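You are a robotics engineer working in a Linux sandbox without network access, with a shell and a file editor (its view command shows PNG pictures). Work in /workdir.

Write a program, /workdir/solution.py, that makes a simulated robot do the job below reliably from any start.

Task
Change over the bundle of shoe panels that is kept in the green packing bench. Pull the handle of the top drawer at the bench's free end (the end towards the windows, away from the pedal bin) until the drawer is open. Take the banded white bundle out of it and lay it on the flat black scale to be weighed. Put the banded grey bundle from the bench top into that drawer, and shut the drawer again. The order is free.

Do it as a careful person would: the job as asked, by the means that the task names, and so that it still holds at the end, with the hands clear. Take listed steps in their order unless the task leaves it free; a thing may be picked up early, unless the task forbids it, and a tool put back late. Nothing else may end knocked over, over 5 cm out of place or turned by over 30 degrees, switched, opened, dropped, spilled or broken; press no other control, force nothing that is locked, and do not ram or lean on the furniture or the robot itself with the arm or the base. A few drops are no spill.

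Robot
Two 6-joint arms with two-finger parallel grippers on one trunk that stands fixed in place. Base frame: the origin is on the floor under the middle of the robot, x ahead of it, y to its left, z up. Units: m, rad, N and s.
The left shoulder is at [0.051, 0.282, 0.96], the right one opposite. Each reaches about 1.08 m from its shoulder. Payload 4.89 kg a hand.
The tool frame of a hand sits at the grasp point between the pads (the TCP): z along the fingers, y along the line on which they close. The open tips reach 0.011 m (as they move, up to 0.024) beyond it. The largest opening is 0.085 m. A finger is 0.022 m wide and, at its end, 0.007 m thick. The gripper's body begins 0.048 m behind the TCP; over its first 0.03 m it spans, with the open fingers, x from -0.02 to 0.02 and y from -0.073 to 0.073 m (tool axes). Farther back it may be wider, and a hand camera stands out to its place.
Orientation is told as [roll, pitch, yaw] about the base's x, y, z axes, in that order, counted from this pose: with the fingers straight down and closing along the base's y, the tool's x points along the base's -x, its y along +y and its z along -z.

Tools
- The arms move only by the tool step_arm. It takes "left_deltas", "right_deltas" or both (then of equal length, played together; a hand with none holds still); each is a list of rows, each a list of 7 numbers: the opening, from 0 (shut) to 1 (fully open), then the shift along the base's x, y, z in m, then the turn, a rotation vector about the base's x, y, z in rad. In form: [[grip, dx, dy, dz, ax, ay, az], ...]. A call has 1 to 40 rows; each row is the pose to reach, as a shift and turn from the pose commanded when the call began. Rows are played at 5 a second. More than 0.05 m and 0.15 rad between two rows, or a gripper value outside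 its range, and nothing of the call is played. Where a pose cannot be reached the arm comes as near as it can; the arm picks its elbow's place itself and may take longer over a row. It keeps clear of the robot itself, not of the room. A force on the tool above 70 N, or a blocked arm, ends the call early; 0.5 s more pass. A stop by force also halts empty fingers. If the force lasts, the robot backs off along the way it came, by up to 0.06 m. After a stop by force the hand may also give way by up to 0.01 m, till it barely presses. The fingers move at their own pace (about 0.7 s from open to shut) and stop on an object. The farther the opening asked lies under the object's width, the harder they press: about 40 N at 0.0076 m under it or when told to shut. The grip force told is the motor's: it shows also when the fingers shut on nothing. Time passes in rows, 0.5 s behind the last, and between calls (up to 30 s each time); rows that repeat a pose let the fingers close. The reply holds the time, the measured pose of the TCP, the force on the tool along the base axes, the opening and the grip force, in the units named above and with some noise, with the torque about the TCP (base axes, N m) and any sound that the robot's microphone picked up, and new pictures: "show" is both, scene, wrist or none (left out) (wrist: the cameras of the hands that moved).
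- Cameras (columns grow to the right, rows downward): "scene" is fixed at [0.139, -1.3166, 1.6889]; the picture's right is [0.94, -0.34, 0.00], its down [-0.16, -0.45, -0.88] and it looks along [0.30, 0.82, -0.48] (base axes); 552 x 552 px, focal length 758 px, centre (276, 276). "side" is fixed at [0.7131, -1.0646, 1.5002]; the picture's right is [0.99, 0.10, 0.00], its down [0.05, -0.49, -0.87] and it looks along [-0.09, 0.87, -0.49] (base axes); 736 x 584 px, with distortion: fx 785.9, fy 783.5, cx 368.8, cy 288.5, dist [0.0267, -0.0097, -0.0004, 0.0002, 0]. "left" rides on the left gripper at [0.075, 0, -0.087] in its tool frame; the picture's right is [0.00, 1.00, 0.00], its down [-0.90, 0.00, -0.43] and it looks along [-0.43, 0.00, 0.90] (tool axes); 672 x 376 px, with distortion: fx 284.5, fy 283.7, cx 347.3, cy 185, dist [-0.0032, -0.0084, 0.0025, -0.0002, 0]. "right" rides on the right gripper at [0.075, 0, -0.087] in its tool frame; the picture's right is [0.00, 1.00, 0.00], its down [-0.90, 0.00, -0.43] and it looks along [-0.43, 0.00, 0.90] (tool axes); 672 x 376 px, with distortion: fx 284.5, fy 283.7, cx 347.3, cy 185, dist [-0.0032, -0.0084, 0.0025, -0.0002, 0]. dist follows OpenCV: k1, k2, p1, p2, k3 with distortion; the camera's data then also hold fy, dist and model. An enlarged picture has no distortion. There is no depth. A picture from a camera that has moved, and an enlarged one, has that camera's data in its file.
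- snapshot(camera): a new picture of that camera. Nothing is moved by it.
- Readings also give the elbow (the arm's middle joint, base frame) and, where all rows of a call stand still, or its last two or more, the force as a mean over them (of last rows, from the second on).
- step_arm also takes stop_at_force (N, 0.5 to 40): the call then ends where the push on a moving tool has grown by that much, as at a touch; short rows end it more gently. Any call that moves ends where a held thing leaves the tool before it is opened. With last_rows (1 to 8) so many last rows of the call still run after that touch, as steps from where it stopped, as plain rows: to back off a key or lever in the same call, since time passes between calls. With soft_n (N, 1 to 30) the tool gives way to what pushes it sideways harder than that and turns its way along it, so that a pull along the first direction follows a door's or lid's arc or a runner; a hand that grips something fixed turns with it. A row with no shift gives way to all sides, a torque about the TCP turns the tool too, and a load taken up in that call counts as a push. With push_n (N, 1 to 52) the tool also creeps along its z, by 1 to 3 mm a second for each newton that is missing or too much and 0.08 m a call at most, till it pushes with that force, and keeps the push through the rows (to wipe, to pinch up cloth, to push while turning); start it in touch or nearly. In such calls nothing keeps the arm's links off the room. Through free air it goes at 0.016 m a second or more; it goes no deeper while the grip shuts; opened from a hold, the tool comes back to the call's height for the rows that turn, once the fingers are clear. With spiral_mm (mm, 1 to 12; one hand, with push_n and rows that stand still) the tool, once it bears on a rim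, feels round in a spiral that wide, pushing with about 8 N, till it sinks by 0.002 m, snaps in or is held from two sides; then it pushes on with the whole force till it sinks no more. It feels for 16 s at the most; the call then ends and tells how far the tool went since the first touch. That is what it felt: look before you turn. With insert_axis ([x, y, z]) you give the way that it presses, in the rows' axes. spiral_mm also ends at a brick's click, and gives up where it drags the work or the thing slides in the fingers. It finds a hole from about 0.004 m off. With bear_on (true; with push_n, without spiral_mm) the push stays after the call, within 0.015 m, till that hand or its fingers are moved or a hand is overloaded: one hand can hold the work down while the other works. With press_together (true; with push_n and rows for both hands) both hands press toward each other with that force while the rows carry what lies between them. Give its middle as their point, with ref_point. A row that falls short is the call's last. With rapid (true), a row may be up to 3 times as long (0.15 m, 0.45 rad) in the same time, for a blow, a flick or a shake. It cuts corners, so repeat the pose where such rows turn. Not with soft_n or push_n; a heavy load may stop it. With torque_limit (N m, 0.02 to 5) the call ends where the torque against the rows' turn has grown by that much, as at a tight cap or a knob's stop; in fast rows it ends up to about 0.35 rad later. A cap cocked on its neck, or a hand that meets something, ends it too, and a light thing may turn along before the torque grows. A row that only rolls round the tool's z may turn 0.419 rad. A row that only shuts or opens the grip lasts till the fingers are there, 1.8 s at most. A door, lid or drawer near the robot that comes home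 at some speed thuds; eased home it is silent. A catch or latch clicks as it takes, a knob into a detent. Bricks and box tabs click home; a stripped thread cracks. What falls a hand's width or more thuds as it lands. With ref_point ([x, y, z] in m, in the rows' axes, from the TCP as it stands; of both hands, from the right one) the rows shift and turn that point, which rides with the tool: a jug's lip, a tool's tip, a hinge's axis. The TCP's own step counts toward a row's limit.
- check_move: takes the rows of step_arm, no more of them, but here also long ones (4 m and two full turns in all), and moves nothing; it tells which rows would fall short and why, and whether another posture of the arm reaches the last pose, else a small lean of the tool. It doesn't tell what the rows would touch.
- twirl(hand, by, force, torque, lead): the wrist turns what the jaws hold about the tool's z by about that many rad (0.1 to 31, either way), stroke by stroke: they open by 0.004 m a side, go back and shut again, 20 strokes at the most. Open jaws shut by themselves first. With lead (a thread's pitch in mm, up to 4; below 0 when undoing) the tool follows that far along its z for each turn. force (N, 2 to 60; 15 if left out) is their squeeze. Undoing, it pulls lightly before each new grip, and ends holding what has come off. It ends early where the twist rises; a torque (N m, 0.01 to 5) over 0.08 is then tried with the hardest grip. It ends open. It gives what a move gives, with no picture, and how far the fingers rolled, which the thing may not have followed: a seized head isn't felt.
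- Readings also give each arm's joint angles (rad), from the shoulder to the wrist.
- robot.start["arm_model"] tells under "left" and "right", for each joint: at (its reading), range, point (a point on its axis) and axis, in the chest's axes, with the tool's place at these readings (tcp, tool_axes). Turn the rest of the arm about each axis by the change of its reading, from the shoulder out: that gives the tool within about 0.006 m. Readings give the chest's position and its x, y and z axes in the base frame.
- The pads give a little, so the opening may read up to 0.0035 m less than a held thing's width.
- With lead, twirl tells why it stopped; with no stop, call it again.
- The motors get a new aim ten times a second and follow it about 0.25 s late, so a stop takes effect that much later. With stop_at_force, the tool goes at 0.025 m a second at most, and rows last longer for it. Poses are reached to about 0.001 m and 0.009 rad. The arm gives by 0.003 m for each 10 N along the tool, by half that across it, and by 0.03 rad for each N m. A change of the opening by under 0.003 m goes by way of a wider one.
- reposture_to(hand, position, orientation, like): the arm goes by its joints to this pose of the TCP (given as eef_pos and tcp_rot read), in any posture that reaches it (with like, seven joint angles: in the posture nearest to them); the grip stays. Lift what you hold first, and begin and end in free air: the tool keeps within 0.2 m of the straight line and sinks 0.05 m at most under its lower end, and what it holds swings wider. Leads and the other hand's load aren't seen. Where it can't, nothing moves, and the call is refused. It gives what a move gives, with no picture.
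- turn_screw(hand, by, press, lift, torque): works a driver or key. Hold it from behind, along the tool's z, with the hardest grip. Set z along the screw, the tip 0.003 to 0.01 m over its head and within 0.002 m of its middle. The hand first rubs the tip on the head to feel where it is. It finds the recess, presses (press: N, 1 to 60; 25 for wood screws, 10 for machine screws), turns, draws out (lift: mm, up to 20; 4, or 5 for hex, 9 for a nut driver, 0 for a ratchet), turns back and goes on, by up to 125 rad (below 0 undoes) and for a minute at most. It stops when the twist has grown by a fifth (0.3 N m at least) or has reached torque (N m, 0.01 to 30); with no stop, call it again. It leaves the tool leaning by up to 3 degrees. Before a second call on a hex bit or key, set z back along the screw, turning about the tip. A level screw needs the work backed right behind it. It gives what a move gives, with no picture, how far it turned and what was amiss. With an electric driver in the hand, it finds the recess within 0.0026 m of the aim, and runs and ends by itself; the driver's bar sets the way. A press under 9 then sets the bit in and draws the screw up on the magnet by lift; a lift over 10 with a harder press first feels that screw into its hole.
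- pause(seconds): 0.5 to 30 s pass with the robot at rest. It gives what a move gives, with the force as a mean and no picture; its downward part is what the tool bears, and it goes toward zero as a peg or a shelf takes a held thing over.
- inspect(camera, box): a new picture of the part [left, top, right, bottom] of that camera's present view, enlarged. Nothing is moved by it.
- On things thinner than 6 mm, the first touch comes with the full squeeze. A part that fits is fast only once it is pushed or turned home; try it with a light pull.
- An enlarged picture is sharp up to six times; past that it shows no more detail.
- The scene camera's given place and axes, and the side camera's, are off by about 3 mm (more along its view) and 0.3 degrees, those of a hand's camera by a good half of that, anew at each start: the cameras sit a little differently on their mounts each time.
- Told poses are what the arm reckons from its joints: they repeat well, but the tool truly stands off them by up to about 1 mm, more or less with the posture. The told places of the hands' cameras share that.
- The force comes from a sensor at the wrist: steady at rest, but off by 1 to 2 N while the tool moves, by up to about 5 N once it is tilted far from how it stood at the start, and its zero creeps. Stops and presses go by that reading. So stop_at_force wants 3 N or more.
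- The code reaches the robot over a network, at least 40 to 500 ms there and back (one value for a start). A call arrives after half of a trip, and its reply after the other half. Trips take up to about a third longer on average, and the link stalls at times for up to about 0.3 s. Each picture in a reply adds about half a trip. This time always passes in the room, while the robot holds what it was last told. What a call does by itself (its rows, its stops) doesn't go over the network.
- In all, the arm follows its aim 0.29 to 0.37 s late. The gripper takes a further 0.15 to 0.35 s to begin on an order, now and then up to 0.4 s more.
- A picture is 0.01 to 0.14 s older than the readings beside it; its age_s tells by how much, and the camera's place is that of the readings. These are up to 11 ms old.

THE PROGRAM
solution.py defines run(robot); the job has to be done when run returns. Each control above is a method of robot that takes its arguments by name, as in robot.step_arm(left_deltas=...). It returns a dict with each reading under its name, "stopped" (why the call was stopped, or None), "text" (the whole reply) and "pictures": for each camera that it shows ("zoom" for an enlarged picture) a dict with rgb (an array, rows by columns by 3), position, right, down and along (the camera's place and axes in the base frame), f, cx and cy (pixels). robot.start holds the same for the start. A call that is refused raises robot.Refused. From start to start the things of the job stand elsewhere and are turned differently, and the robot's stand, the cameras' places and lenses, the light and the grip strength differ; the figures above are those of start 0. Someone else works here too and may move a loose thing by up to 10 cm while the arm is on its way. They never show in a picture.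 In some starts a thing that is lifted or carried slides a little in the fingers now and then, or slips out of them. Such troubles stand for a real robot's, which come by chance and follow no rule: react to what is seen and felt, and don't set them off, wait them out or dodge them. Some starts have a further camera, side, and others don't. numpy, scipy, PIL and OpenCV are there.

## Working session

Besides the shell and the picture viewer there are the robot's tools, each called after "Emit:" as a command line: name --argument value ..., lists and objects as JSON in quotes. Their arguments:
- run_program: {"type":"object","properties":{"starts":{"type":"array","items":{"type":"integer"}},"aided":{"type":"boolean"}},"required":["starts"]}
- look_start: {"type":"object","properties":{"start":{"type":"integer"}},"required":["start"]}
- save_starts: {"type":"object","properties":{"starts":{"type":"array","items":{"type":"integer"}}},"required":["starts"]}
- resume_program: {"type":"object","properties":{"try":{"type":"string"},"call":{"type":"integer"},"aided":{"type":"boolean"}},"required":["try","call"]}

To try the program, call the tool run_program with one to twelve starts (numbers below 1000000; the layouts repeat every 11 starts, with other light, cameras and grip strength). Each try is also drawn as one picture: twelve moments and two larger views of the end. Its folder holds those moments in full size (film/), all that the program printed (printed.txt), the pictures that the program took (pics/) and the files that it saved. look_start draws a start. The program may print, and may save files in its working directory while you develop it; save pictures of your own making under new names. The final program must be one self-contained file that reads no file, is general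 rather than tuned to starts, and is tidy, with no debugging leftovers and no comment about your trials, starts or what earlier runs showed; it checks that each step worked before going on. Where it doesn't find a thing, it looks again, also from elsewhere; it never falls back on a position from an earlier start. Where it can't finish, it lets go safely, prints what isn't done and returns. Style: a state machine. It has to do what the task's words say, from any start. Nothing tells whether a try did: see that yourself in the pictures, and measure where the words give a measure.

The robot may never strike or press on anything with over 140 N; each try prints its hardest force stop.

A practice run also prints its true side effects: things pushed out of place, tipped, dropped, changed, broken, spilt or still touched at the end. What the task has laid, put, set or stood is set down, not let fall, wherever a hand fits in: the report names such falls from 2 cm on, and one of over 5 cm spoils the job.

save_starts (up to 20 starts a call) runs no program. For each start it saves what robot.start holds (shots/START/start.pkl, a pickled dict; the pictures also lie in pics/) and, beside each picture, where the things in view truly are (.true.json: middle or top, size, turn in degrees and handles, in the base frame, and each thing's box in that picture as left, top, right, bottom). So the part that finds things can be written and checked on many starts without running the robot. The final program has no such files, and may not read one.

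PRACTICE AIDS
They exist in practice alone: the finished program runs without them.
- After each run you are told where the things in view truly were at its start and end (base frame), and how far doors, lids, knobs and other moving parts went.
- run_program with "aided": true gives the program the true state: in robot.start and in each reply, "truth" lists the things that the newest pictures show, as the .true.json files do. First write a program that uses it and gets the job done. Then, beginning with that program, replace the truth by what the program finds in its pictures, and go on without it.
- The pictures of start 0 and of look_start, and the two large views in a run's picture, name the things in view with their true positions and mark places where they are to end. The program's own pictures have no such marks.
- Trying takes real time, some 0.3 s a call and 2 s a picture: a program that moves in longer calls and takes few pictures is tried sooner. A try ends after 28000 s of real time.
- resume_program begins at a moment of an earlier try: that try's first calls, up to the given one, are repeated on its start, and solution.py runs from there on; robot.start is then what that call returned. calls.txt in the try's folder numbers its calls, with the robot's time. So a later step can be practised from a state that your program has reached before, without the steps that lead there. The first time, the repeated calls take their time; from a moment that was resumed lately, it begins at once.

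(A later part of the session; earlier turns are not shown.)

```bash
cd /workdir && cat src/b_see.py
```

```text
# ---------------------------------------------------------------- seeing

class View:
    """A picture with its camera in a given frame. Hidden pixels hold NaN."""

    def __init__(self, picture, frame):
        axes = np.stack([picture["right"], picture["down"], picture["along"]], 1)
        self.picture, self.frame = picture, frame
        self.camera = frame.inverse().times(Pose(np.asarray(picture["position"], float), axes))
        self.focal = np.array([picture["f"], picture.get("fy", picture["f"])])
        self.centre = np.array([picture["cx"], picture["cy"]]) - 0.5
        self.dist = picture.get("dist", np.zeros(5))
        r, g, b = np.log(cv2.GaussianBlur(np.float32(picture["rgb"]), (0, 0), 0.8) + 5).transpose(2, 0, 1)
        self.tones = np.dstack([g, r - g, g - b])  # brightness, redness, yellowness

    def reframe(self, frame):
        self.camera = frame.inverse().times(self.frame.times(self.camera))
        self.frame = frame

    def project(self, points):
        local = self.camera.inner(points)
        depth = np.maximum(local[..., 2], 1e-6)
        x, y = np.clip(local[..., 0] / depth, -9, 9), np.clip(local[..., 1] / depth, -9, 9)
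        k1, k2, p1, p2, k3 = self.dist
        r2 = np.minimum(x * x + y * y, 2.5)
        gain = 1 + r2 * (k1 + r2 * (k2 + r2 * k3))
        bent = [x * gain + 2 * p1 * x * y + p2 * (r2 + 2 * x * x), y * gain + p1 * (r2 + 2 * y * y) + 2 * p2 * x * y]
        return np.stack(bent, -1) * self.focal + self.centre

    def read(self, image, points):
        return read_pixels(image, self.project(points))

    def hide(self, pose, balls):
        """Blanks out what these balls cover."""
        mask = np.zeros(self.tones.shape[:2], np.uint8)
        middles = pose.outer(balls[:, :3])
        for pixel, local, radius in zip(self.project(middles), self.camera.inner(middles), balls[:, 3]):
            if local[2] > 2.5 * radius:
                cv2.circle(mask, (int(pixel[0]), int(pixel[1])), int(1.2 * self.focal[0] * radius / local[2]) + 2, 1, -1)
        self.tones[mask > 0] = np.nan

    def against_wood(self, points):
        """The tones relative to those of the bare wood among these points; None if too few are seen."""
        seen = self.read(self.tones, points).reshape(-1, 3)
        seen = seen[(seen[:, 1] > 0.05) & (seen[:, 2] > 0.1) & (seen[:, 2] < 0.8)]
        if len(seen) < 10:
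            return None
        return self.tones - np.median(seen[seen[:, 2] >= np.percentile(seen[:, 2], 75) - 0.12], 0)


def read_pixels(image, pixels):
    """The image's values at these pixels, interpolated; NaN outside."""
    flat = np.float32(pixels).reshape(1, -1, 2)
    parts = [cv2.remap(image, flat[:, i:i + 30000], None, cv2.INTER_LINEAR, borderValue=(np.nan,) * 4)[0]
             for i in range(0, flat.shape[1], 30000)]
    return np.concatenate(parts).reshape(pixels.shape[:-1] + image.shape[2:])


def seen_mean(values, least=0.5):
    """Mean along the last axis; it fades where less than the given share of the values is seen."""
    seen = np.isfinite(values)
    return np.where(seen, values, 0).sum(-1) / np.maximum(seen.sum(-1), least * values.shape[-1])


def match_shape(view, image, z, xs, ys, template, yaws, cell):
    """The level pose at height z, within the ranges xs and ys, that suits the template best: (score, pose).
    A template is a pair: points where the image should be high, and points where it should be low."""
    n = int(norm(np.vstack(template)).max() / cell) + 2
    places = grid(*[np.arange(low - n * cell, high + n * cell, cell) for low, high in (xs, ys)])
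    plan = np.nan_to_num(view.read(image, with_z(places, z)) - 0.5)
    best = (-np.inf, None)
    for yaw in yaws:
        kernel = np.zeros((2 * n + 1, 2 * n + 1), np.float32)
        for points, sign in zip(template, (1, -1)):
            cells = np.rint(points @ turn(yaw * UP)[:2, :2].T / cell).astype(int) + n
            np.add.at(kernel, tuple(cells.T), sign / len(points))
        _, score, _, (j, i) = cv2.minMaxLoc(cv2.matchTemplate(plan, kernel, cv2.TM_CCORR))
        if score > best[0]:
            best = (score, level_pose(*places[i + n, j + n], z, yaw))
    return best


def outline_template(polygon, depths, gaps):
    points, normals = along_outline(polygon, 160)
    return np.vstack([points - d * normals for d in depths]), np.vstack([points + d * normals for d in gaps])


def polish(score, pose, steps):
    """Climbs score(pose) by shifts and turns of about these six sizes; a size of 0 stays fixed."""
    basis = np.diag(steps)[np.nonzero(steps)]

    def changed(amounts):
        change = amounts @ basis
        return Pose(pose.p + change[:3], turn(change[3:]) @ pose.R)

    n = len(basis)
    result = minimize(lambda amounts: -score(changed(amounts)), np.zeros(n), method="Nelder-Mead", options={
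        "initial_simplex": np.vstack([np.zeros(n), np.eye(n)]), "xatol": 0.04, "fatol": 1e-3, "maxfev": 70 * n})
    return -result.fun, changed(result.x)


def find_corner(views):
    """The frame of the wooden top's free front corner, roughly, or None. The views are in the base frame."""
    places = with_z(grid(np.arange(0.3, 1.3, 0.004), np.arange(-0.5, 0.7, 0.004)), TOP_Z)
    votes = []
    for view in views:
        _, red, yellow = (view.tones - np.nanpercentile(view.tones, 30, axis=(0, 1))).transpose(2, 0, 1)
        votes.append(view.read(ramp(yellow, 0.08, 0.2) * ramp(yellow, 0.8, 0.6) * ramp(red, -0.1, 0.0), places))
    wood = np.uint8(seen_mean(np.dstack(votes)) > 0.45)
    count, labels, stats, _ = cv2.connectedComponentsWithStats(cv2.morphologyEx(wood, cv2.MORPH_OPEN, np.ones((3, 3))))
    areas = stats[1:, cv2.CC_STAT_AREA]
    if count < 2 or areas.max() < 500:
        return None
    points = places[np.isin(labels, 1 + np.flatnonzero(areas > 0.25 * areas.max()))]

    def enclosing(yaw):
        local = points @ turn(yaw * UP)
        low = np.percentile(local, 0.5, axis=0)
        return np.sum(local[:, :2] < low[:2] + 0.015), Pose(turn(yaw * UP) @ low, turn(yaw * UP)).at_height(0)

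    return max(map(enclosing, np.radians(np.arange(-88, 0, 0.5))), key=lambda found: found[0])[1]


def fit_edge(view, along, inward, length):
    """How far the top's edge lies inward of where the view's frame has it: (at the corner, per metre)."""
    z = TOP_Z if view.camera.p @ inward > 0 else TOP_UNDERSIDE_Z
    at, offsets = np.arange(0.025, length, 0.005), np.arange(-0.045, 0.045, 0.0005)
    yellow = view.read(view.tones, grid(at, offsets) @ [along, inward] + z * UP)[..., 2]
    rise = np.nan_to_num(np.gradient(cv2.GaussianBlur(yellow, (0, 0), sigmaX=3, sigmaY=1), axis=1))
    found = offsets[rise.argmax(1)]
    lines = [np.polyfit(at[[i, j]], found[[i, j]], 1) for i in range(0, len(at), 4) for j in range(i + 12, len(at), 4)]
    near = max((abs(np.polyval(line, at) - found) < 0.0015 for line in lines), key=np.sum) & (rise.max(1) > 0.008)
    return np.polyfit(at[near], found[near], 1)[::-1] if near.mean() > 0.35 else None


def refine_corner(view):
    """The bench's frame from its two edges in a view from above, or None."""
    front, end = fit_edge(view, X, Y, 0.5), fit_edge(view, Y, X, 0.3)
    if front is None or end is None or abs(front[1] + end[1]) > 0.03:
        return None
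    return view.frame.times(level_pose(end[0], front[0], 0, 0.75 * front[1] - 0.25 * end[1]))


def find_handle(views, around, spans):
    """The middle of the steel bar before the green front, within these spans of a place, or None."""
    bar = np.linspace(-0.45, 0.45, 16)[:, None] * HANDLE_LENGTH * X
    ends = np.array([[-0.5], [0.5]]) * HANDLE_LENGTH * X
    ends_in, ends_out = (np.vstack([ends * (1 + sign * k) for k in (0.03, 0.07, 0.11, 0.15)]) for sign in (-1, 1))
    panel = around + grid(np.linspace(-0.14, 0.14, 29), [HANDLE_STANDOFF], np.linspace(-0.06, 0.02, 9))
    looks = []
    for view in views:
        green = view.read(view.tones, panel).reshape(-1, 3)
        if np.isfinite(green[:, 0]).sum() > 20:
            light, red, _ = (view.tones - np.nanmedian(green, 0)).transpose(2, 0, 1)
            steel = np.maximum(ramp(red, 0.04, 0.2), ramp(light, 0.3, 0.8))
            looks.append((view, steel, HANDLE_THICKNESS * unit(np.cross(around - view.camera.p, X))))
    if not looks:
        return None

    def scores(places):
        total = 0
        for view, steel, side in looks:
            def mean(points):
                return seen_mean(view.read(steel, places[:, None] + points) - 0.5)
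            on = mean(np.vstack([bar + k * side for k in (-0.35, 0, 0.35)]))
            off = np.maximum(*[mean(np.vstack([bar + sign * k * side for k in (0.65, 1.1)])) for sign in (1, -1)])
            total = total + 0.7 * (on - off) + 0.3 * (mean(ends_in) - mean(ends_out))
        return total / len(looks)

    best, spans = around, np.asarray(spans)
    for cell in (0.003, 0.0007):
        places = best + grid(*[np.arange(-n, n + 1) * cell for n in np.ceil(spans / cell)]).reshape(-1, 3)
        rated = scores(places)
        best, spans = places[rated.argmax()], np.minimum(spans, 0.004)
    return best if rated.max() > 0.35 else None


TOP_POINTS = with_z(grid(np.arange(0.01, 0.42, 0.01), np.arange(0.01, 0.3, 0.01)), TOP_Z)


def find_scale(view, before=None):
    """The pose of the scale's top, or None. Its pose before, if known, tells which way round it is."""
    tones = view.against_wood(TOP_POINTS)
    if tones is None:
        return None
    light, red, yellow = tones.transpose(2, 0, 1)
    black = ramp(light, -0.25, -0.6) * ramp(red + yellow, -0.15, -0.45) * ramp(red, -0.9, -0.65)
    outline = rectangle(*SCALE_SIZE[:2])
    score, pose = match_shape(view, black, TOP_Z + SCALE_SIZE[2], (0.05, 0.55), (0.03, 0.35),
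                              outline_template(outline, (0.005, 0.02, 0.04), (0.006, 0.012)),
                              np.radians(np.arange(-90, 90, 4)), 0.004)
    if score < 0.45:
        return None
    inside, outside = (with_z(part, 0) for part in outline_template(outline, (0.002, 0.006), (0.002, 0.006)))
    _, pose = polish(lambda at: seen_mean(view.read(black, at.outer(inside)) - view.read(black, at.outer(outside))),
                     pose, (0.004, 0.004, 0, 0, 0, 0.04))
    display = grid(np.linspace(-0.028, 0.028, 9), np.linspace(-0.008, 0.008, 4) - DISPLAY_OFFSET, [0]).reshape(-1, 3)
    near, far = (seen_mean(view.read(tones, pose.outer(display * sign))[:, 0]) for sign in (1, -1))
    reverse = before.R[:, 1] @ pose.R[:, 1] < 0 if before else far > near + 0.4
    return Pose(pose.p, turn(np.pi * UP) @ pose.R) if reverse else pose


Surface = namedtuple("Surface", "name z xs ys")
Bundle = namedtuple("Bundle", "colour pose surface score")


class BundleSearch:
    """Looks for one bundle on one surface in one view. A bundle has no hue; its faces are smooth and its sides streaked."""

    def __init__(self, view, tones, colour, surface):
        self.view, self.colour, self.surface, self.corners = view, colour, surface, bundle_corners(colour)
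        self.light, red, yellow = tones.transpose(2, 0, 1)
        grey = np.log(np.float32(view.picture["rgb"]).mean(2) + 5)
        self.roughness = abs(cv2.GaussianBlur(grey, (0, 0), 0.7) - cv2.GaussianBlur(grey, (0, 0), 2)) + 0 * self.light
        plain = ramp(red + yellow, -0.18, -0.45) * ramp(red, -0.8, -0.6)
        self.streaks = plain * ramp(cv2.GaussianBlur(self.roughness, (0, 0), 2), 0.012, 0.028)
        self.body = plain * ramp(self.light, -0.7, -0.45) if colour == "white" else plain
        # The drawer's shaded wood is a poor measure of brightness, but the bundles are never in there together.
        self.shade, self.leeway = (SHADE[colour] + 0.2, 0.55) if surface.name == "drawer" else (SHADE[colour], 0.27)
        self.face = None

    def shaded(self, shade, leeway):
        return self.body * ramp(abs(self.light - shade), leeway + 0.12, leeway - 0.12)

    def upper_side(self, pose):
        """The brightness and the roughness in the middle of the bundle's upper side."""
        axis = np.argmax(abs(pose.R[2]))
        patch = grid(*[np.linspace(-0.55, 0.55, 7)] * 3).reshape(-1, 3)
        patch[:, axis] = 0.9 * np.sign(pose.R[2, axis])
        values = self.view.read(np.dstack([self.light, self.roughness]), pose.outer(patch * self.corners.max(0)))
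        seen = np.isfinite(values[:, 0])
        return np.median(values[seen], 0) if seen.mean() > 0.3 else (np.inf, np.nan)

    def plausible(self, pose):
        shade, roughness = self.upper_side(pose)
        side_up = np.argmax(abs(pose.R[2])) != 2
        return abs(shade + side_up * STREAK_SHADE - self.shade) < self.leeway and (roughness > STREAKY) == side_up

    def rate(self, pose, depths=(0.0015, 0.004)):
        """How well the outlines of the bundle and of its face agree with the picture, read this deep on both sides."""
        pixels = self.view.project(pose.outer(self.corners))
        sight = self.view.camera.p - pose.p
        gaps = np.maximum(np.multiply(depths, self.view.focal[0] / norm(sight)), (0.8, 2.0))[:, None, None]

        def contrast(image, polygon):
            points, normals = along_outline(polygon, 64)
            inside, outside = read_pixels(image, np.stack([points - gaps * normals, points + gaps * normals]))
            return seen_mean((inside - outside).ravel(), 0.7)

        face = np.split(pixels, 2)[0 if sight @ pose.R[:, 2] > 0 else 1]
        hull = np.float64(cv2.convexHull(np.float32(pixels))[:, 0])
        share = 0.7 * ramp(abs(pose.R[2, 2]), 0.15, 0.6)
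        return share * contrast(self.face, face) + (1 - share) * contrast(self.body, hull)

    def texture_agreement(self, pose):
        """How much more streaked the picture is where this pose shows the sides than where it shows the face."""
        pixels = np.int32(self.view.project(pose.outer(self.corners)) / 2)
        regions = np.zeros(self.streaks[::2, ::2].shape, np.uint8)
        cv2.fillConvexPoly(regions, cv2.convexHull(pixels), 1)
        cv2.fillPoly(regions, [np.split(pixels, 2)[0 if pose.inner(self.view.camera.p)[2] > 0 else 1]], 2)
        sides, face = (self.streaks[::2, ::2][regions == label] for label in (1, 2))
        return seen_mean(np.r_[sides, 1 - face, 0])

    def settle(self, pose):
        """The best pose near this one, either way round."""
        return max((polish(self.rate, Pose(pose.p, turn(yaw * UP) @ pose.R), (0.004, 0.004, 0, 0, 0, 0.06))
                    for yaw in (0, np.pi)), key=lambda found: found[0])[1]

    def match(self, image, outline, height):
        return match_shape(self.view, image, self.surface.z + height, self.surface.xs, self.surface.ys,
                           outline_template(outline, (0.003, 0.007, 0.018), (0.004, 0.008)),
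                           np.radians(np.arange(0, 360, 5)), 0.002)

    def flat(self):
        score, top = self.match(self.face, PANEL, THICKNESS[self.colour])
        pose = top.shifted(-THICKNESS[self.colour] / 2 * UP)
        if score < 0.3 or not self.plausible(pose):
            return None
        self.face = self.shaded(self.upper_side(pose)[0], 0.25)
        return self.settle(pose)

    def on_edge(self):
        score, top = self.match(self.streaks, rectangle(THICKNESS[self.colour], 0.135), 1.5 * EDGE_HEIGHT)
        pose = Pose(top.p - EDGE_HEIGHT / 2 * UP, top.R @ turn(EDGE_SLOPE * X) @ turn(np.pi / 2 * Y))
        return self.settle(pose) if score > 0.25 else None

    def grounded(self, pose):
        """The pose moved along the line of sight until the bundle touches the surface."""
        sight = pose.p - self.view.camera.p
        return pose.shifted(sight / sight[2] * (self.surface.z - pose.outer(self.corners)[:, 2].min()))

    def leaning(self):
        score, seed = self.match(self.shaded(self.shade - STREAK_SHADE * self.streaks, self.leeway), PANEL, 0.06)
        if score < 0.2:
            return None

        def rating(depths):
            def rate(pose):
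                pose = self.grounded(pose)
                return self.rate(pose, depths) + self.texture_agreement(pose)
            return rate

        poses = [Pose(seed.p, seed.R @ turn(yaw * UP) @ turn(pitch * X) @ turn(roll * Y))
                 for yaw, pitch, roll in product((0, np.pi), (-0.6, 0, 0.6), np.arange(4) * np.pi / 4)]
        for depths, keep in (((0.004, 0.012), 4), ((0.0015, 0.004), 1)):
            fits = [polish(rating(depths), pose, (0.008, 0.008, 0, 0.2, 0.2, 0.2)) for pose in poses]
            poses = [self.grounded(pose) for _, pose in sorted(fits, key=lambda found: -found[0])[:keep]]
        return poses[0]

    def best(self):
        """Tries the stances in the order of their likelihood; a later one has to fit clearly better."""
        best = Bundle(self.colour, None, self.surface, 0.28)
        for stance in (self.flat, self.on_edge, self.leaning):
            self.face = self.shaded(self.shade, self.leeway)
            pose = stance()
            if pose and self.plausible(pose) and self.rate(pose) > best.score + 0.08:
                best = best._replace(pose=pose, score=self.rate(pose))
            if best.score > 0.52:
                break
        return best if best.pose else None


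def find_bundle(view, colour, surface):
    """The bundle of this colour where it rests on the surface, or None."""
    floor = with_z(grid(np.arange(*surface.xs, 0.01), np.arange(surface.ys[0], 0, 0.01)), surface.z)
    tones = view.against_wood(floor if surface.name == "drawer" else TOP_POINTS)
    return None if tones is None else BundleSearch(view, tones, colour, surface).best()
```

```bash
cd /workdir && cat src/c_move.py
```

```text
# ---------------------------------------------------------------- moving

FAST, CARRYING, CAREFUL, CREEPING = 0.2, 0.11, 0.05, 0.012  # m/s
ROW_TIME = 0.2

Posture = namedtuple("Posture", "heading roll stretch balls")


class Arm:
    """One arm: its readings, its geometry and its moves, all in self.frame."""

    def __init__(self, robot, side):
        self.robot, self.side, self.reading = robot, side, robot.start
        self.frame, self.grip = BASE, 1.0
        model = robot.start["arm_model"][side]
        points, axes = np.array(model["point"]), np.array(model["axis"])
        self.shoulder = points[0] + robot.start["chest position"]
        self.upper, self.fore = (norm(np.cross(points[j] - points[i], axes[1])) for i, j in ((1, 3), (3, 4)))
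        self.offset = (points[6] - points[0]) @ axes[1]
        self.wrist = abs((points[6] - points[5]) @ axes[5])
        self.hand = abs((model["tcp"] - points[5]) @ axes[6])
        self.roll_limit = model["range"][6][1]

    @property
    def pose(self):
        R = Rotation.from_euler("xyz", self.reading[self.side + "_tcp_rot"]).as_matrix() @ FINGERS_DOWN
        return self.frame.inverse().times(Pose(np.array(self.reading[self.side + "_eef_pos"]), R))

    @property
    def width(self):
        return self.reading[self.side + "_width"]

    def posture(self, pose):
        """The arm's heading, the last joint's roll, the share of the arm's length that this pose takes,
        and balls round the wrist."""
        shoulder, z = self.frame.inner(self.shoulder), pose.R[:, 2]
        outer = pose.p - self.hand * z
        x, y, _ = outer - shoulder
        heading = np.arctan2(y, x) - np.arcsin(np.clip(self.offset / np.hypot(x, y), -1, 1))
        across = np.array([-np.sin(heading), np.cos(heading), 0])
        link = unit(np.cross(z, across))
        middle = outer - self.wrist * link
        inner = middle - self.offset * across
        roll = np.arctan2(pose.R[:, 1] @ link, -pose.R[:, 0] @ link)
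        stretch = norm(inner - shoulder) / (self.upper + self.fore)
        elbow = (shoulder + inner) / 2 + self.fore * np.sqrt(max(0.0, 1 - stretch ** 2)) * unit(np.cross(inner - shoulder, across))
        forearm = unit(elbow - inner)
        joints = [outer - 0.025 * z, (outer + middle) / 2, middle - 0.025 * link, (middle + inner) / 2,
                  inner + 0.025 * unit(inner - middle), inner, inner + 0.06 * forearm, inner + 0.12 * forearm]
        return Posture(heading, roll, stretch, with_z(joints, 0.044))

    def between(self, start, end, step, angle):
        """Poses from start (left out) to end, turning the way that does not wind up the wrist."""
        first, last = self.posture(start), self.posture(end)
        yaw = (last.heading - last.roll) - (first.heading - first.roll)
        rest = turn_between(start.R, turn(-yaw * UP) @ end.R)
        n = max(1, int(np.ceil(max(norm(end.p - start.p) / step, norm(rest + yaw * UP) / angle))))
        return [Pose(start.p + s * (end.p - start.p), turn(s * yaw * UP) @ turn(s * rest) @ start.R)
                for s in np.arange(1, n + 1) / n]

    def path(self, poses, step, angle):
        return [pose for start, end in zip(poses, poses[1:]) for pose in self.between(start, end, step, angle)]

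    def rows(self, poses):
        start = self.pose
        return [[self.grip, *map(float, self.frame.R @ (pose.p - start.p)),
                 *map(float, self.frame.R @ turn_between(start.R, pose.R))] for pose in poses]

    def play(self, rows, **options):
        self.reading = self.robot.step_arm(**{self.side + "_deltas": rows}, **options)
        return self.reading["stopped"]

    def can_reach(self, poses):
        reply = self.robot.check_move(**{self.side + "_deltas": self.rows(poses)})
        return "fall short" not in reply["text"]

    def move(self, poses, speed=FAST, **options):
        """Goes through the poses; tells whether the hand got to the last one without a stop."""
        steps = []
        for start, end in zip([self.pose] + poses, poses):
            steps += self.between(start, end, speed * ROW_TIME, min(0.12, speed)) + [end]
        while steps:
            rows = np.array(self.rows(steps[:40]))
            wound = np.flatnonzero(norm(rows[:, 4:]) > 2.8)
            count = wound[0] if len(wound) else len(rows)
            if self.play(rows[:count].tolist(), **options):
                return False
            aim, steps = steps[count - 1], steps[count:]
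            if norm(aim.p - self.pose.p) > 0.008 or norm(turn_between(self.pose.R, aim.R)) > 0.028:
                return False
        return True

    def set_width(self, width):
        self.grip = float(np.clip(width / MAX_WIDTH, 0, 1))
        self.play([[self.grip, 0, 0, 0, 0, 0, 0]] * 3)

    def look(self):
        view = View(self.robot.snapshot(camera=self.side)["pictures"][self.side], self.frame)
        view.hide(self.pose, hand_balls(self.width))
        view.tones[int(view.centre[1] + 0.55 * view.focal[1]):] = np.nan  # the palm's edge
        return view


def camera_pose(place, heading, lean):
    """The tool pose with its camera at this place, the fingers leaning from straight down towards the heading."""
    R = turn(heading * UP) @ turn(-lean * Y) @ FINGERS_DOWN
    return Pose(np.asarray(place) - R @ CAMERA_IN_TOOL, R)


def handle_pose(handle, skew):
    """The tool pose on the handle: jaws across the bar, fingers a little down, the wrist swung aside by skew."""
    dip = 0.45
    z = np.cos(skew) * (np.cos(dip) * Y - np.sin(dip) * UP) - np.sin(skew) * X
    y = np.sin(dip) * Y + np.cos(dip) * UP
    return Pose(handle + 0.01 * X, np.stack([np.cross(y, z), y, z], 1)).backed(0.005)
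```

```bash
cd /workdir && cat src/d_plan.py
```

```text
# ---------------------------------------------------------------- planning

MARGIN = 0.025
TRAVEL_Z = 0.96
HOVER = 0.03
DRAG_WIDTH = 0.02
TIPPING_ANGLE = 0.9
DETOUR_COST = 2.0

Box = namedtuple("Box", "pose half")
Grasp = namedtuple("Grasp", "cost pose way_in way_out goal")
Delivery = namedtuple("Delivery", "cost way pose")


def box(xs, ys, zs):
    low, high = np.transpose([xs, ys, zs])
    return Box(Pose((low + high) / 2, np.eye(3)), (high - low) / 2)


def bench_boxes(opened):
    front, inner = np.subtract(DRAWER_FRONT_Y, opened)
    left, right = DRAWER_X
    return [box((0, 1.6), (0, 0.6), (TOP_UNDERSIDE_Z, TOP_Z)),
            box((0.02, left), (0.02, 0.6), (0, TOP_UNDERSIDE_Z)),
            box((right, 1.6), (0.02, 0.6), (0, TOP_UNDERSIDE_Z)),
            box((0.02, 0.42), (front, front + 0.018), (0.62, DRAWER_FRONT_Z)),
            box(DRAWER_X, (front, inner), (0.62, DRAWER_WALL_Z)),
            box((left - 0.012, left), (inner, 0.1), (0.62, DRAWER_WALL_Z)),
            box((right, right + 0.012), (inner, 0.1), (0.62, DRAWER_WALL_Z)),
            box((0, 1.6), (0.312, 0.6), (TOP_Z, TOP_Z + 0.07)),  # trays along the back
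            box((0.42, 1.6), (0.03, 0.6), (TOP_Z, TOP_Z + 0.07))]  # packing things beyond the scale


def bundle_balls(colour, pose):
    """Points on a bundle at this pose, as balls. Their radius is negative: a bundle may start in touch."""
    rim = along_outline(PANEL, 24)[0]
    points = np.vstack([with_z(rim, k * THICKNESS[colour]) for k in (-0.5, 0, 0.5)])
    return with_z(pose.outer(points), -0.005)


def on_edge(bundle):
    return abs(bundle.pose.R[2, 0]) > abs(bundle.pose.R[2, 2])


def closing_axis(bundle):
    return bundle.pose.R[:, 2 if on_edge(bundle) else 0]


def lowest(bundle):
    return bundle.pose.outer(bundle_corners(bundle.colour))[:, 2].min()


def squeezed(bundle, tool):
    """The bundle as the jaws of the tool at this pose will set it straight."""
    across = tool.R[:, 1]
    R = turn(aligning(closing_axis(bundle), across)) @ bundle.pose.R
    return bundle._replace(pose=Pose(bundle.pose.p - tool.inner(bundle.pose.p)[1] * across, R))


def resting(bundle):
    """The poses, over the origin, in which the bundle may be let go: flat, or else tipped so far that it sinks flat."""
    if on_edge(bundle):
        upright = turn(aligning(bundle.pose.R[:, 0], UP)) @ bundle.pose.R
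        turns = [turn(side * TIPPING_ANGLE * upright[:, 1]) @ upright for side in (1, -1)]
    else:
        turns = [turn(aligning(bundle.pose.R[:, 2], UP)) @ bundle.pose.R]
    return [Pose(-(bundle_corners(bundle.colour) @ R[2]).min() * UP, R) for R in turns]


class Planner:
    """Finds ways for one arm among boxes. A cost is infinite where the arm can't go."""

    def __init__(self, arm, boxes, failed):
        self.arm, self.boxes, self.failed = arm, boxes, failed

    def reach_cost(self, pose):
        posture = self.arm.posture(pose)
        spare_roll = self.arm.roll_limit - abs(posture.roll)
        if posture.stretch > 0.985 or spare_roll < 0.1:
            return np.inf
        return 2 * ramp(posture.stretch, 0.93, 0.985) ** 2 + ramp(spare_roll, 0.35, 0.1)

    def way_cost(self, way, balls, floor):
        """The cost of a way for these balls on the tool. What does not rise above floor is left out."""
        poses = way[:1] + self.arm.path(way, 0.015, 0.12)
        cost = max(self.reach_cost(pose) for pose in poses[::3] + way)
        if np.isinf(cost):
            return cost
        placed = np.array([np.vstack([np.c_[pose.outer(balls[:, :3]), balls[:, 3]], self.arm.posture(pose).balls])
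                           for pose in poses])
        gaps = np.full(len(poses), np.inf)
        for solid in self.boxes:
            if solid.pose.p[2] + solid.half[2] > floor + 0.003:
                beyond = abs(solid.pose.inner(placed[..., :3])) - solid.half
                distance = norm(np.maximum(beyond, 0)) + np.minimum(beyond.max(-1), 0) - placed[..., 3]
                gaps = np.minimum(gaps, distance.min(1))
        tight = ramp(gaps, MARGIN, 0) ** 3
        return cost + 6 * tight.max() + 0.3 * tight.sum() if gaps.min() > 0 else np.inf

    def way_up(self, start, balls, floor, height):
        """The best way from start up to this height, if need be with a shift aside first: (cost, way)."""
        best = (np.inf, None)
        for length in (0, 0.025, 0.05, 0.09):
            for angle in np.arange(8 if length else 1) * np.pi / 4:
                if best[0] < 0.5 + 10 * length:
                    return best
                aside = start.shifted(length * turn(angle * UP) @ X)
                way = [start, aside][:2 if length else 1] + [aside.at_height(max(height, start.p[2]))]
                cost = 10 * length + self.way_cost(way, balls, floor)
                best = min(best, (cost, way), key=lambda option: option[0])
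        return best

    def way_off(self, pose, floor):
        """The best way for the open hand from round a bundle up into free air: (cost, way)."""
        balls, options = hand_balls(MAX_WIDTH), []
        for direction in (UP - pose.R[:, 1] * pose.R[2, 1], -pose.R[:, 2]):
            clear = pose.shifted(0.06 * direction / direction[2])
            options.append((self.way_cost([pose, clear], balls, floor), clear))
        cost, clear = min(options, key=lambda option: option[0])
        if np.isinf(cost):
            return cost, None
        more, way = self.way_up(clear, balls, floor, TRAVEL_Z)
        return cost + more, way

    @staticmethod
    def grasp_poses(bundle):
        """Tool poses with the jaws across the bundle, each with a cost for being less sure."""
        closing, along = closing_axis(bundle), bundle.pose.R[:, 1]
        downward = np.cross(closing, along) * -np.sign(np.cross(closing, along)[2])
        heights = {0.016: 0} if on_edge(bundle) else {0: 0, THICKNESS[bundle.colour] / 2 - 0.014: 0.7}
        shifts = {-0.006: 0, -0.02: 0.3, -0.035: 0.8, -0.05: 1.6, 0.012: 1.2, 0.03: 3}
        for y, lean, roll in product((closing, -closing), np.arange(-0.75, 0.5, 0.15), (0, 0.15, -0.15, 0.3, -0.3)):
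            R = turn(roll * along) @ turn(-lean * y) @ np.stack([np.cross(y, downward), y, downward], 1)
            for shift, height in product(shifts, heights):
                pose = Pose(bundle.pose.p + shift * along - height * downward, R)
                yield (2.3 * R[2, 0] ** 2 + 6 * abs(roll) + shifts[shift] + heights[height],
                       pose.at_height(max(pose.p[2], bundle.surface.z + 0.028 + 0.015 * abs(R[2, 1]))))

    def grasp(self, bundle, goal, limit=np.inf):
        """The best grasp of the bundle from which it can be set down at the goal, or None."""
        floor, open_hand = bundle.surface.z, hand_balls(MAX_WIDTH)
        options = []
        for cost, pose in self.grasp_poses(bundle):
            cost += 3 * sum(alike(pose, other, 0.012, 0.2) for other in self.failed)
            options.append((cost + self.way_cost([pose], open_hand, floor), cost, pose))
        best = Grasp(limit, None, None, None, goal)
        for least, cost, pose in sorted(options, key=lambda option: option[0])[:150]:
            if 1.3 * least >= best.cost:
                break
            cost_in, way_in = self.way_off(pose, floor)
            if cost + cost_in >= best.cost:
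                continue
            held = squeezed(bundle, pose)
            height = self.carry_z(held, pose, goal)
            cost_out, way_out = self.way_up(pose.shifted(0.02 * UP), self.laden(held, pose), floor, height)
            cost += cost_in + cost_out
            if cost < best.cost:
                lifted = held._replace(pose=held.pose.shifted(way_out[-1].p - pose.p))
                delivery = self.delivery(way_out[-1], lifted, goal, best.cost - cost)
                if delivery:
                    best = Grasp(cost + delivery.cost, pose, way_in[::-1], way_out, goal)
        return best if best.pose else None

    def drag(self, bundle, goal):
        """The best way to put the fingertips on the bundle's top and to draw it towards the goal, or None."""
        balls, floor, shift = hand_balls(DRAG_WIDTH), bundle.surface.z, 0.04 * unit((goal - bundle.pose.p) * (X + Y))
        top = 2 * bundle.pose.p[2] - lowest(bundle)
        options = []
        for heading, lean, along in product(np.arange(8) * np.pi / 4, (0, -0.25, -0.5, -0.7), (0, -0.04, 0.04)):
            R = camera_pose(np.zeros(3), heading, lean).R
            tips = (balls[:, :3] @ R[2] - balls[:, 3]).min()
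            behind_middle = bundle.pose.outer(along * Y) - 0.4 * shift  # pressed further ahead, it would tip over
            pose = Pose(behind_middle, R).backed(0.02).at_height(top - tips)
            cost = 4 * lean ** 2 + 30 * abs(along) + 2 * abs(R[:, 1] @ unit(shift))
            options.append((cost + self.way_cost([pose.shifted(0.02 * UP), pose, pose.shifted(shift)], balls, floor), pose))
        best = Grasp(np.inf, None, None, None, goal)
        for cost, pose in sorted(options, key=lambda option: option[0]):
            if cost >= best.cost:
                break
            more, way = self.way_up(pose.shifted(0.02 * UP), balls, floor, TRAVEL_Z)
            if cost + more < best.cost:
                best = Grasp(cost + more, pose, way[::-1], [pose.shifted(shift)], goal)
        return best if best.pose else None

    @staticmethod
    def laden(bundle, tool):
        return np.vstack([hand_balls(0.068), bundle_balls(bundle.colour, tool.inverse().times(bundle.pose))])

    @staticmethod
    def carry_z(bundle, tool, goal):
        """The tool's height at which the bundle in it clears the ground on its way to the goal."""
        ground = TOP_Z + SCALE_SIZE[2] if max(bundle.pose.p[2], goal[2]) > DRAWER_WALL_Z else DRAWER_FLOOR_Z
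        return tool.p[2] - lowest(bundle) + ground + HOVER

    def delivery(self, tool, bundle, goal, limit=np.inf):
        """The best way to bring the lifted bundle to just over the goal, or None."""
        hold, balls = bundle.pose.inverse().times(tool), self.laden(bundle, tool)
        roll, options = self.arm.posture(tool).roll, []
        for rest, yaw in product(resting(bundle), np.arange(-12, 12) * np.pi / 12):
            pose = level_pose(*goal, yaw).times(rest).times(hold)
            options.append((0.1 * abs(self.arm.posture(pose).roll - roll) + self.reach_cost(pose), pose))
        best = Delivery(limit, None, None)
        for cost, pose in sorted(options, key=lambda option: option[0]):
            if cost >= best.cost:
                break
            cost += self.way_cost([pose, pose.shifted(0.03 * UP).backed(0.04)], hand_balls(MAX_WIDTH), goal[2])
            for rise in (0, 0.05):
                start = tool.at_height(max(tool.p[2], self.carry_z(bundle, tool, goal) + rise))
                end = pose.at_height(start.p[2])
                for extra, via in ((0, []), (0.3, [Pose(start.p, end.R)]), (0.3, [Pose(end.p, start.R)])):
                    total = cost + extra + 20 * rise
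                    if total < best.cost:
                        way = [start, *via, end, pose.shifted(HOVER * UP)]
                        total += self.way_cost(way, balls, 0)
                        best = min(best, Delivery(total, way, pose), key=lambda option: option.cost)
        return best if best.way else None
```

```bash
cd /workdir && cat src/e_job.py
```

```text
# ---------------------------------------------------------------- the job

STEPS = {"open": "open the drawer", "white": "lay the white bundle on the scale",
         "grey": "put the grey bundle into the drawer", "shut": "shut the drawer"}
SKEWS = (0.3, 0.4, 0.5, 0.56)


class GiveUp(Exception):
    """The job can't be finished."""


class Job:
    """The state machine: each state does one step, checks it and returns the next state."""

    MAX_VISITS = 12

    def __init__(self, robot):
        self.robot = robot
        self.left, self.right = Arm(robot, "left"), Arm(robot, "right")
        self.to_do = list(STEPS)
        self.visits = Counter()
        self.overview = self.handle = self.shut_y = self.skew = self.scale = None
        self.bundles = {}
        self.grasp = self.hold = self.delivery = None
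        self.failed_grasps = []
        self.felt_rise = 0.0  # how much higher the jaws found the handle than the cameras did
        self.laid = False

    def run(self):
        state = self.find_bench
        while state:
            key = (state.__name__, *self.to_do[:1])
            self.attempt = self.visits[key]
            self.visits[key] += 1
            if self.attempt >= self.MAX_VISITS:
                raise GiveUp("the step '%s' kept failing" % state.__name__.replace("_", " "))
            state = state()

    # What is known.

    @property
    def opened(self):
        return self.shut_y - self.handle[1]

    @property
    def colour(self):
        return self.to_do[0]

    @property
    def bundle(self):
        return self.bundles[self.colour]

    def finish_step(self):
        """Ticks off the present step and tells the next."""
        self.to_do.pop(0)
        return self.to_do[0] if self.to_do else None

    def holding(self):
        return self.left.grip == 0 and 0.02 < self.left.width < 0.08

    def surface(self, name):
        if name == "drawer":
            return Surface(name, DRAWER_FLOOR_Z, DRAWER_X, (DRAWER_FRONT_Y[1] - self.opened, 0.06))
        if name == "scale":
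            x, y, z = self.scale.p
            return Surface(name, z, (x - 0.1, x + 0.1), (y - 0.11, y + 0.11))
        return Surface(name, TOP_Z, (0, 0.5), (0, 0.33))

    def support(self, point):
        if point[2] < TOP_Z:
            return "drawer"
        return "scale" if np.all(abs(self.scale.inner(point)[:2]) < SCALE_SIZE[:2] / 2) else "top"

    def goal(self, colour):
        return self.scale.outer(PAN_OFFSET * Y) if colour == "white" else self.drawer_middle()

    def in_place(self, bundle):
        goal = self.goal(bundle.colour)
        return (bundle.surface.name == self.support(goal) and abs(bundle.pose.R[2, 2]) > 0.96
                and level_distance(bundle.pose.p, goal) < (0.025 if bundle.colour == "white" else 0.09))

    def open_place(self):
        """Where the present bundle has the most room on its own level."""
        if self.bundle.surface.name == "drawer" or self.colour == "grey":
            return self.drawer_middle()
        return self.goal("white")

    def drawer_middle(self):
        return np.array([np.mean(DRAWER_X), (DRAWER_FRONT_Y[1] - self.opened) / 2, DRAWER_FLOOR_Z])

    def planner(self):
        boxes = bench_boxes(self.opened)
        boxes.append(Box(self.scale.shifted(-SCALE_SIZE[2] / 2 * UP), SCALE_SIZE / 2))
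        boxes.append(Box(self.right.pose.backed(0.14), np.array([0.08, 0.09, 0.17])))
        for colour, bundle in self.bundles.items():
            if colour != self.colour:
                boxes.append(Box(bundle.pose, bundle_corners(colour).max(0)))
        return Planner(self.left, boxes, self.failed_grasps)

    # Looking.

    def travel(self, arm, pose):
        """Takes an empty hand to a pose in free air, by way of the travel height."""
        way = [pose] if arm.pose.p[2] > TRAVEL_Z - 0.01 else [arm.pose.at_height(TRAVEL_Z), pose]
        return arm.move(way) or arm.move([pose], CAREFUL)

    def elsewhere(self):
        """A shift of the viewpoint that differs from attempt to attempt."""
        return min(self.attempt, 1) * 0.04 * turn(2.4 * self.attempt * UP) @ X

    def view_top(self):
        self.travel(self.left, camera_pose([0.1, -0.06, 1.2] + self.elsewhere(), np.pi / 2, 0.2))
        return self.left.look()

    def view_drawer(self):
        self.travel(self.left, camera_pose([0.21, 0.07 - self.opened, 1.08] + self.elsewhere() * X, np.pi / 2, 0))
        return self.left.look()

    def view_from_side(self):
        view = self.right.look()
        view.hide(self.left.pose, hand_balls(self.left.width))
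        return view

    def search_drawer(self, colour):
        if any(other.surface.name == "drawer" and other.colour != colour for other in self.bundles.values()):
            return None
        return find_bundle(self.view_drawer(), colour, self.surface("drawer"))

    def search_top(self, colour):
        view = self.view_top()
        self.scale = find_scale(view, self.scale) or self.scale
        found = [find_bundle(view, colour, self.surface(name)) for name in ("scale", "top")]
        return max(filter(None, found), default=None,
                   key=lambda bundle: bundle.score + 0.3 * (self.support(bundle.pose.p) == bundle.surface.name))

    def use_frame(self, frame):
        self.left.frame = self.right.frame = frame

    # States.

    def find_bench(self):
        self.use_frame(BASE)
        pictures = self.robot.start["pictures"]
        if self.attempt:
            self.travel(self.left, camera_pose([0.42, 0.25, 1.28] + 2 * self.elsewhere(), 0, 0.1))
            pictures = {camera: self.robot.snapshot(camera=camera)["pictures"][camera] for camera in pictures}
        cameras = ["left"] if self.attempt % 2 else pictures
        corner = find_corner([View(pictures[camera], BASE) for camera in cameras])
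        if corner is None:
            return self.find_bench
        self.use_frame(corner)
        self.overview = self.view_top()
        frame = refine_corner(self.overview)
        if frame is None:
            return self.find_bench
        self.use_frame(frame)
        self.overview.reframe(frame)
        return self.survey_top

    def survey_top(self):
        view = self.view_top() if self.attempt else self.overview
        self.scale = find_scale(view)
        grey = find_bundle(view, "grey", self.surface("top"))
        if grey:
            self.bundles["grey"] = grey
        return self.find_handle if self.scale else self.survey_top

    def can_pull(self, handle, skew):
        """Whether the right wrist, swung aside by skew, stays clear of the trunk all the way out."""
        pose = handle_pose(handle, skew)
        before, pulled = pose.backed(0.1), pose.shifted(-(DRAWER_TRAVEL + 0.015) * Y)
        return self.right.can_reach([before.at_height(TRAVEL_Z), before, pose, pulled, pulled.backed(0.045)])

    def find_handle(self):
        front = np.array([np.mean(DRAWER_X), DRAWER_FRONT_Y[0] - HANDLE_STANDOFF, (DRAWER_FLOOR_Z + DRAWER_FRONT_Z) / 2])
        self.skew = next((skew for skew in SKEWS if self.can_pull(front, skew - 0.05)), SKEWS[-1])
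        pose = handle_pose(front, self.skew)
        before = pose.backed(0.09).shifted(self.elsewhere() * X)
        if not self.right.move([before.at_height(TRAVEL_Z), before] if self.right.pose.p[2] > TOP_Z else [before]):
            return self.find_handle
        self.handle = find_handle([self.overview, self.right.look()], front, (0.05, 0.006, 0.024))
        if self.handle is None:
            return self.find_handle
        self.shut_y = self.handle[1]
        return self.grip_handle

    def look_at_handle(self):
        """Follows the handle if the drawer has been moved; tells whether it was seen."""
        seen = find_handle([self.right.look()], self.handle, (0, 0.03 * (1 + self.attempt), 0))
        if seen is not None and norm(seen - self.handle) > 0.007:
            self.handle = seen
        return seen is not None

    def return_to_handle(self):
        before = self.handle_grip().backed(0.045 if self.opened > 0.1 else 0.09)
        if self.right.pose.p[2] > TOP_Z:
            self.travel(self.right, before.at_height(TRAVEL_Z))
        arrived = self.right.move([before.shifted(abs(self.elsewhere()) * X)], CARRYING)
        return self.grip_handle if arrived and self.look_at_handle() else self.return_to_handle

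    def grip_handle(self):
        pose = self.handle_grip()
        self.right.set_width(0.03)
        self.right.move([pose.backed(0.035)], CAREFUL)
        if not self.right.move([pose], CAREFUL, stop_at_force=5):
            self.right.move([self.right.pose.backed(0.005)], CAREFUL)
        if norm(self.right.pose.p - pose.p) < 0.012:
            self.right.set_width(0)
            if self.on_handle():
                self.felt_rise += pose.inner(self.right.pose.p)[1]
                return self.pull_drawer if self.to_do[0] == "open" else self.push_drawer
        self.leave_handle()
        return self.return_to_handle if self.opened > 0.02 or self.to_do[0] == "shut" else self.find_handle

    def handle_grip(self):
        return handle_pose(self.handle + self.felt_rise * UP, self.skew)

    def on_handle(self):
        return abs(self.right.width - HANDLE_THICKNESS) < 0.005

    def leave_handle(self):
        self.right.set_width(0.03)
        return self.right.move([self.handle_grip().backed(0.045)], CAREFUL)

    def slide_drawer(self, opened, speed, **options):
        """Moves the gripped drawer towards this opening; tells whether it got there."""
        start = self.right.pose
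        arrived = self.right.move([start.shifted((self.opened - opened) * Y)], speed, **options)
        self.handle = self.handle + self.right.pose.p - start.p
        return arrived

    def pull_drawer(self):
        self.slide_drawer(max(self.opened, DRAWER_TRAVEL - 0.025), 0.08, soft_n=10)
        held = self.on_handle()
        if held:
            self.slide_drawer(DRAWER_TRAVEL - 0.002, CREEPING, stop_at_force=12)
        if not (self.leave_handle() and held and self.opened > 0.9 * DRAWER_TRAVEL):
            return self.return_to_handle
        self.finish_step()
        return self.take_watch

    def take_watch(self):
        self.right.set_width(MAX_WIDTH)
        arrived = self.travel(self.right, camera_pose([0.56, -0.36, 1.2], 2.35, 0.55))
        return self.find_bundle if arrived else self.take_watch

    def find_bundle(self):
        known = self.bundles.get(self.colour)
        in_drawer = known.pose.p[1] < 0 if known else self.colour == "white"
        searches = [self.search_drawer, self.search_top]
        for search in searches if in_drawer else reversed(searches):
            bundle = search(self.colour)
            if bundle:
                self.bundles[self.colour] = bundle
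                return self.judge_bundle
        return self.find_bundle

    def judge_bundle(self):
        laid, self.laid = self.laid, False
        if not (laid and self.in_place(self.bundle)):
            return self.plan_grasp
        return self.find_bundle if self.finish_step() != "shut" else self.check_scale

    def plan_grasp(self):
        """A bundle that is on its edge or awkward to deliver is first laid on an open place."""
        planner, spot = self.planner(), self.open_place()
        self.grasp = None if on_edge(self.bundle) else planner.grasp(self.bundle, self.goal(self.colour))
        limit = self.grasp.cost - DETOUR_COST if self.grasp else np.inf
        if limit > 0 and (on_edge(self.bundle) or level_distance(spot, self.bundle.pose.p) > 0.025):
            self.grasp = planner.grasp(self.bundle, spot, limit) or self.grasp
        if self.grasp:
            return self.reach_bundle
        self.grasp = planner.drag(self.bundle, spot)
        return self.drag_bundle if self.grasp else self.find_bundle

    def approach(self):
        arrived = self.travel(self.left, self.grasp.way_in[0]) and self.left.move(self.grasp.way_in[1:], 0.07)
        if not arrived:
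            self.failed_grasps.append(self.grasp.pose)
        return arrived

    def look_closely(self):
        """Fits the grasp to a look from just over the bundle; tells whether the bundle still lies as planned for."""
        seen = find_bundle(self.left.look(), self.colour, self.bundle.surface)
        if seen is None:
            return False
        if seen.pose.R[:, 2] @ self.bundle.pose.R[:, 2] < 0:  # its two faces look the same
            seen = seen._replace(pose=Pose(seen.pose.p, seen.pose.R @ turn(np.pi * Y)))
        if not alike(seen.pose, self.bundle.pose, 0.014 + 0.002 * self.attempt, 0.12 + 0.04 * self.attempt):
            return False
        correction = seen.pose.times(self.bundle.pose.inverse())
        self.bundles[self.colour] = seen
        self.grasp = self.grasp._replace(pose=correction.times(self.grasp.pose),
                                         way_in=[correction.times(self.grasp.way_in[-1])],
                                         way_out=[correction.times(pose) for pose in self.grasp.way_out])
        return True

    def reach_bundle(self):
        return self.grip_bundle if self.approach() and self.look_closely() else self.withdraw

    def drag_bundle(self):
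        """Draws a bundle that the jaws can't get round a little way into the open, with the fingertips on its top."""
        self.left.set_width(DRAG_WIDTH)
        if self.approach() and not self.left.move([self.grasp.pose.shifted(-0.012 * UP)], CREEPING, stop_at_force=5):
            self.left.move([self.left.pose] * 6, push_n=12)
            self.left.move([self.grasp.way_out[0].at_height(self.left.pose.p[2])], 0.025, stop_at_force=20)
            self.left.move([self.left.pose.shifted(0.025 * UP)], CAREFUL)
        return self.withdraw

    def grip_bundle(self):
        if self.left.move(self.grasp.way_in + [self.grasp.pose], CAREFUL, stop_at_force=5):
            self.left.set_width(0)
            if self.holding():
                self.hold = self.left.pose.inverse().times(squeezed(self.bundle, self.left.pose).pose)
                return self.lift_bundle
        self.failed_grasps.append(self.grasp.pose)
        return self.withdraw

    def carry(self, way, speed, **options):
        arrived = self.left.move(way, speed, **options)
        self.bundles[self.colour] = self.bundle._replace(pose=self.left.pose.times(self.hold))
        return arrived

    def lift_bundle(self):
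        self.carry(self.grasp.way_out, 0.07)
        return self.carry_bundle if self.holding() else self.withdraw

    def follow_scale(self):
        """Moves the aim along if it lies on the scale and the scale has been moved; tells whether it has."""
        if self.support(self.grasp.goal) != "scale":
            return False
        seen = find_scale(self.view_from_side(), self.scale)
        if seen is None or alike(seen, self.scale, 0.015, 0.15):
            return False
        self.scale = seen
        self.grasp = self.grasp._replace(goal=self.goal("white"))
        return True

    def carry_bundle(self):
        self.follow_scale()
        planner = self.planner()
        self.delivery = (planner.delivery(self.left.pose, self.bundle, self.grasp.goal)
                         or planner.delivery(self.left.pose, self.bundle, self.drawer_middle()))
        if self.delivery is None:
            raise GiveUp("there is no clear way for the %s bundle" % self.colour)
        arrived = self.carry(self.delivery.way, CARRYING)
        if not self.holding():
            return self.withdraw
        return self.set_bundle_down if arrived and not self.follow_scale() else self.carry_bundle

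    def set_bundle_down(self):
        below = self.delivery.pose.shifted(-0.025 * UP)
        touched = not self.carry([below], CREEPING, stop_at_force=4)
        if self.holding() and self.left.pose.p[2] > self.delivery.pose.p[2] + 0.005:
            touched = not self.carry([below], CREEPING, stop_at_force=7)
        if not touched and self.holding():
            return self.carry_bundle
        self.laid = self.holding()
        return self.withdraw

    def withdraw(self):
        """Opens the left hand and takes it up into free air."""
        self.left.set_width(MAX_WIDTH)
        self.hold = None
        if self.left.pose.p[2] < TRAVEL_Z - 0.01:
            floor = self.surface(self.support(self.left.pose.p)).z
            _, way = self.planner().way_off(self.left.pose, floor)
            way = way or [self.left.pose.backed(0.06)]
            if self.left.move(way[:1], CAREFUL):
                self.left.move(way[1:], CARRYING)
        return self.find_bundle

    def check_scale(self):
        white = self.search_top("white")
        if white and self.in_place(white):
            return self.return_to_handle
        self.to_do.insert(0, "white")
        self.laid = True
        return self.find_bundle

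    def push_drawer(self):
        """Pushes the drawer nearly in, then eases it against its stop."""
        self.slide_drawer(min(self.opened, 0.012), 0.06, soft_n=10)
        stopped = self.opened < 0.03 and not self.slide_drawer(-0.012, 0.004, stop_at_force=12)
        self.leave_handle()
        return self.check_drawer if stopped and self.opened < 0.008 else self.return_to_handle

    def check_drawer(self):
        self.right.move([self.handle_grip().backed(0.09)], CARRYING)
        self.look_at_handle()
        if self.opened > 0.008:
            return self.return_to_handle
        self.finish_step()
        return None

    def let_go(self):
        """Frees both hands; a bundle is lowered until it rests on something."""
        if self.right.grip == 0:
            self.leave_handle()
        if self.holding():
            self.left.move([self.left.pose.at_height(DRAWER_FLOOR_Z)], 0.02, stop_at_force=4)
        if self.grasp:
            self.withdraw()


def run(robot):
    job = Job(robot)
    try:
        job.run()
        print("Done: the white bundle is on the scale, the grey one is in the drawer, and the drawer is shut.")
    except (GiveUp, robot.Refused) as reason:
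        print("Not done: %s (%s)." % ("; ".join(STEPS[step] for step in job.to_do), reason))
        try:
            job.let_go()
        except robot.Refused as refusal:
            print("The hands could not be cleared (%s)." % refusal)
```

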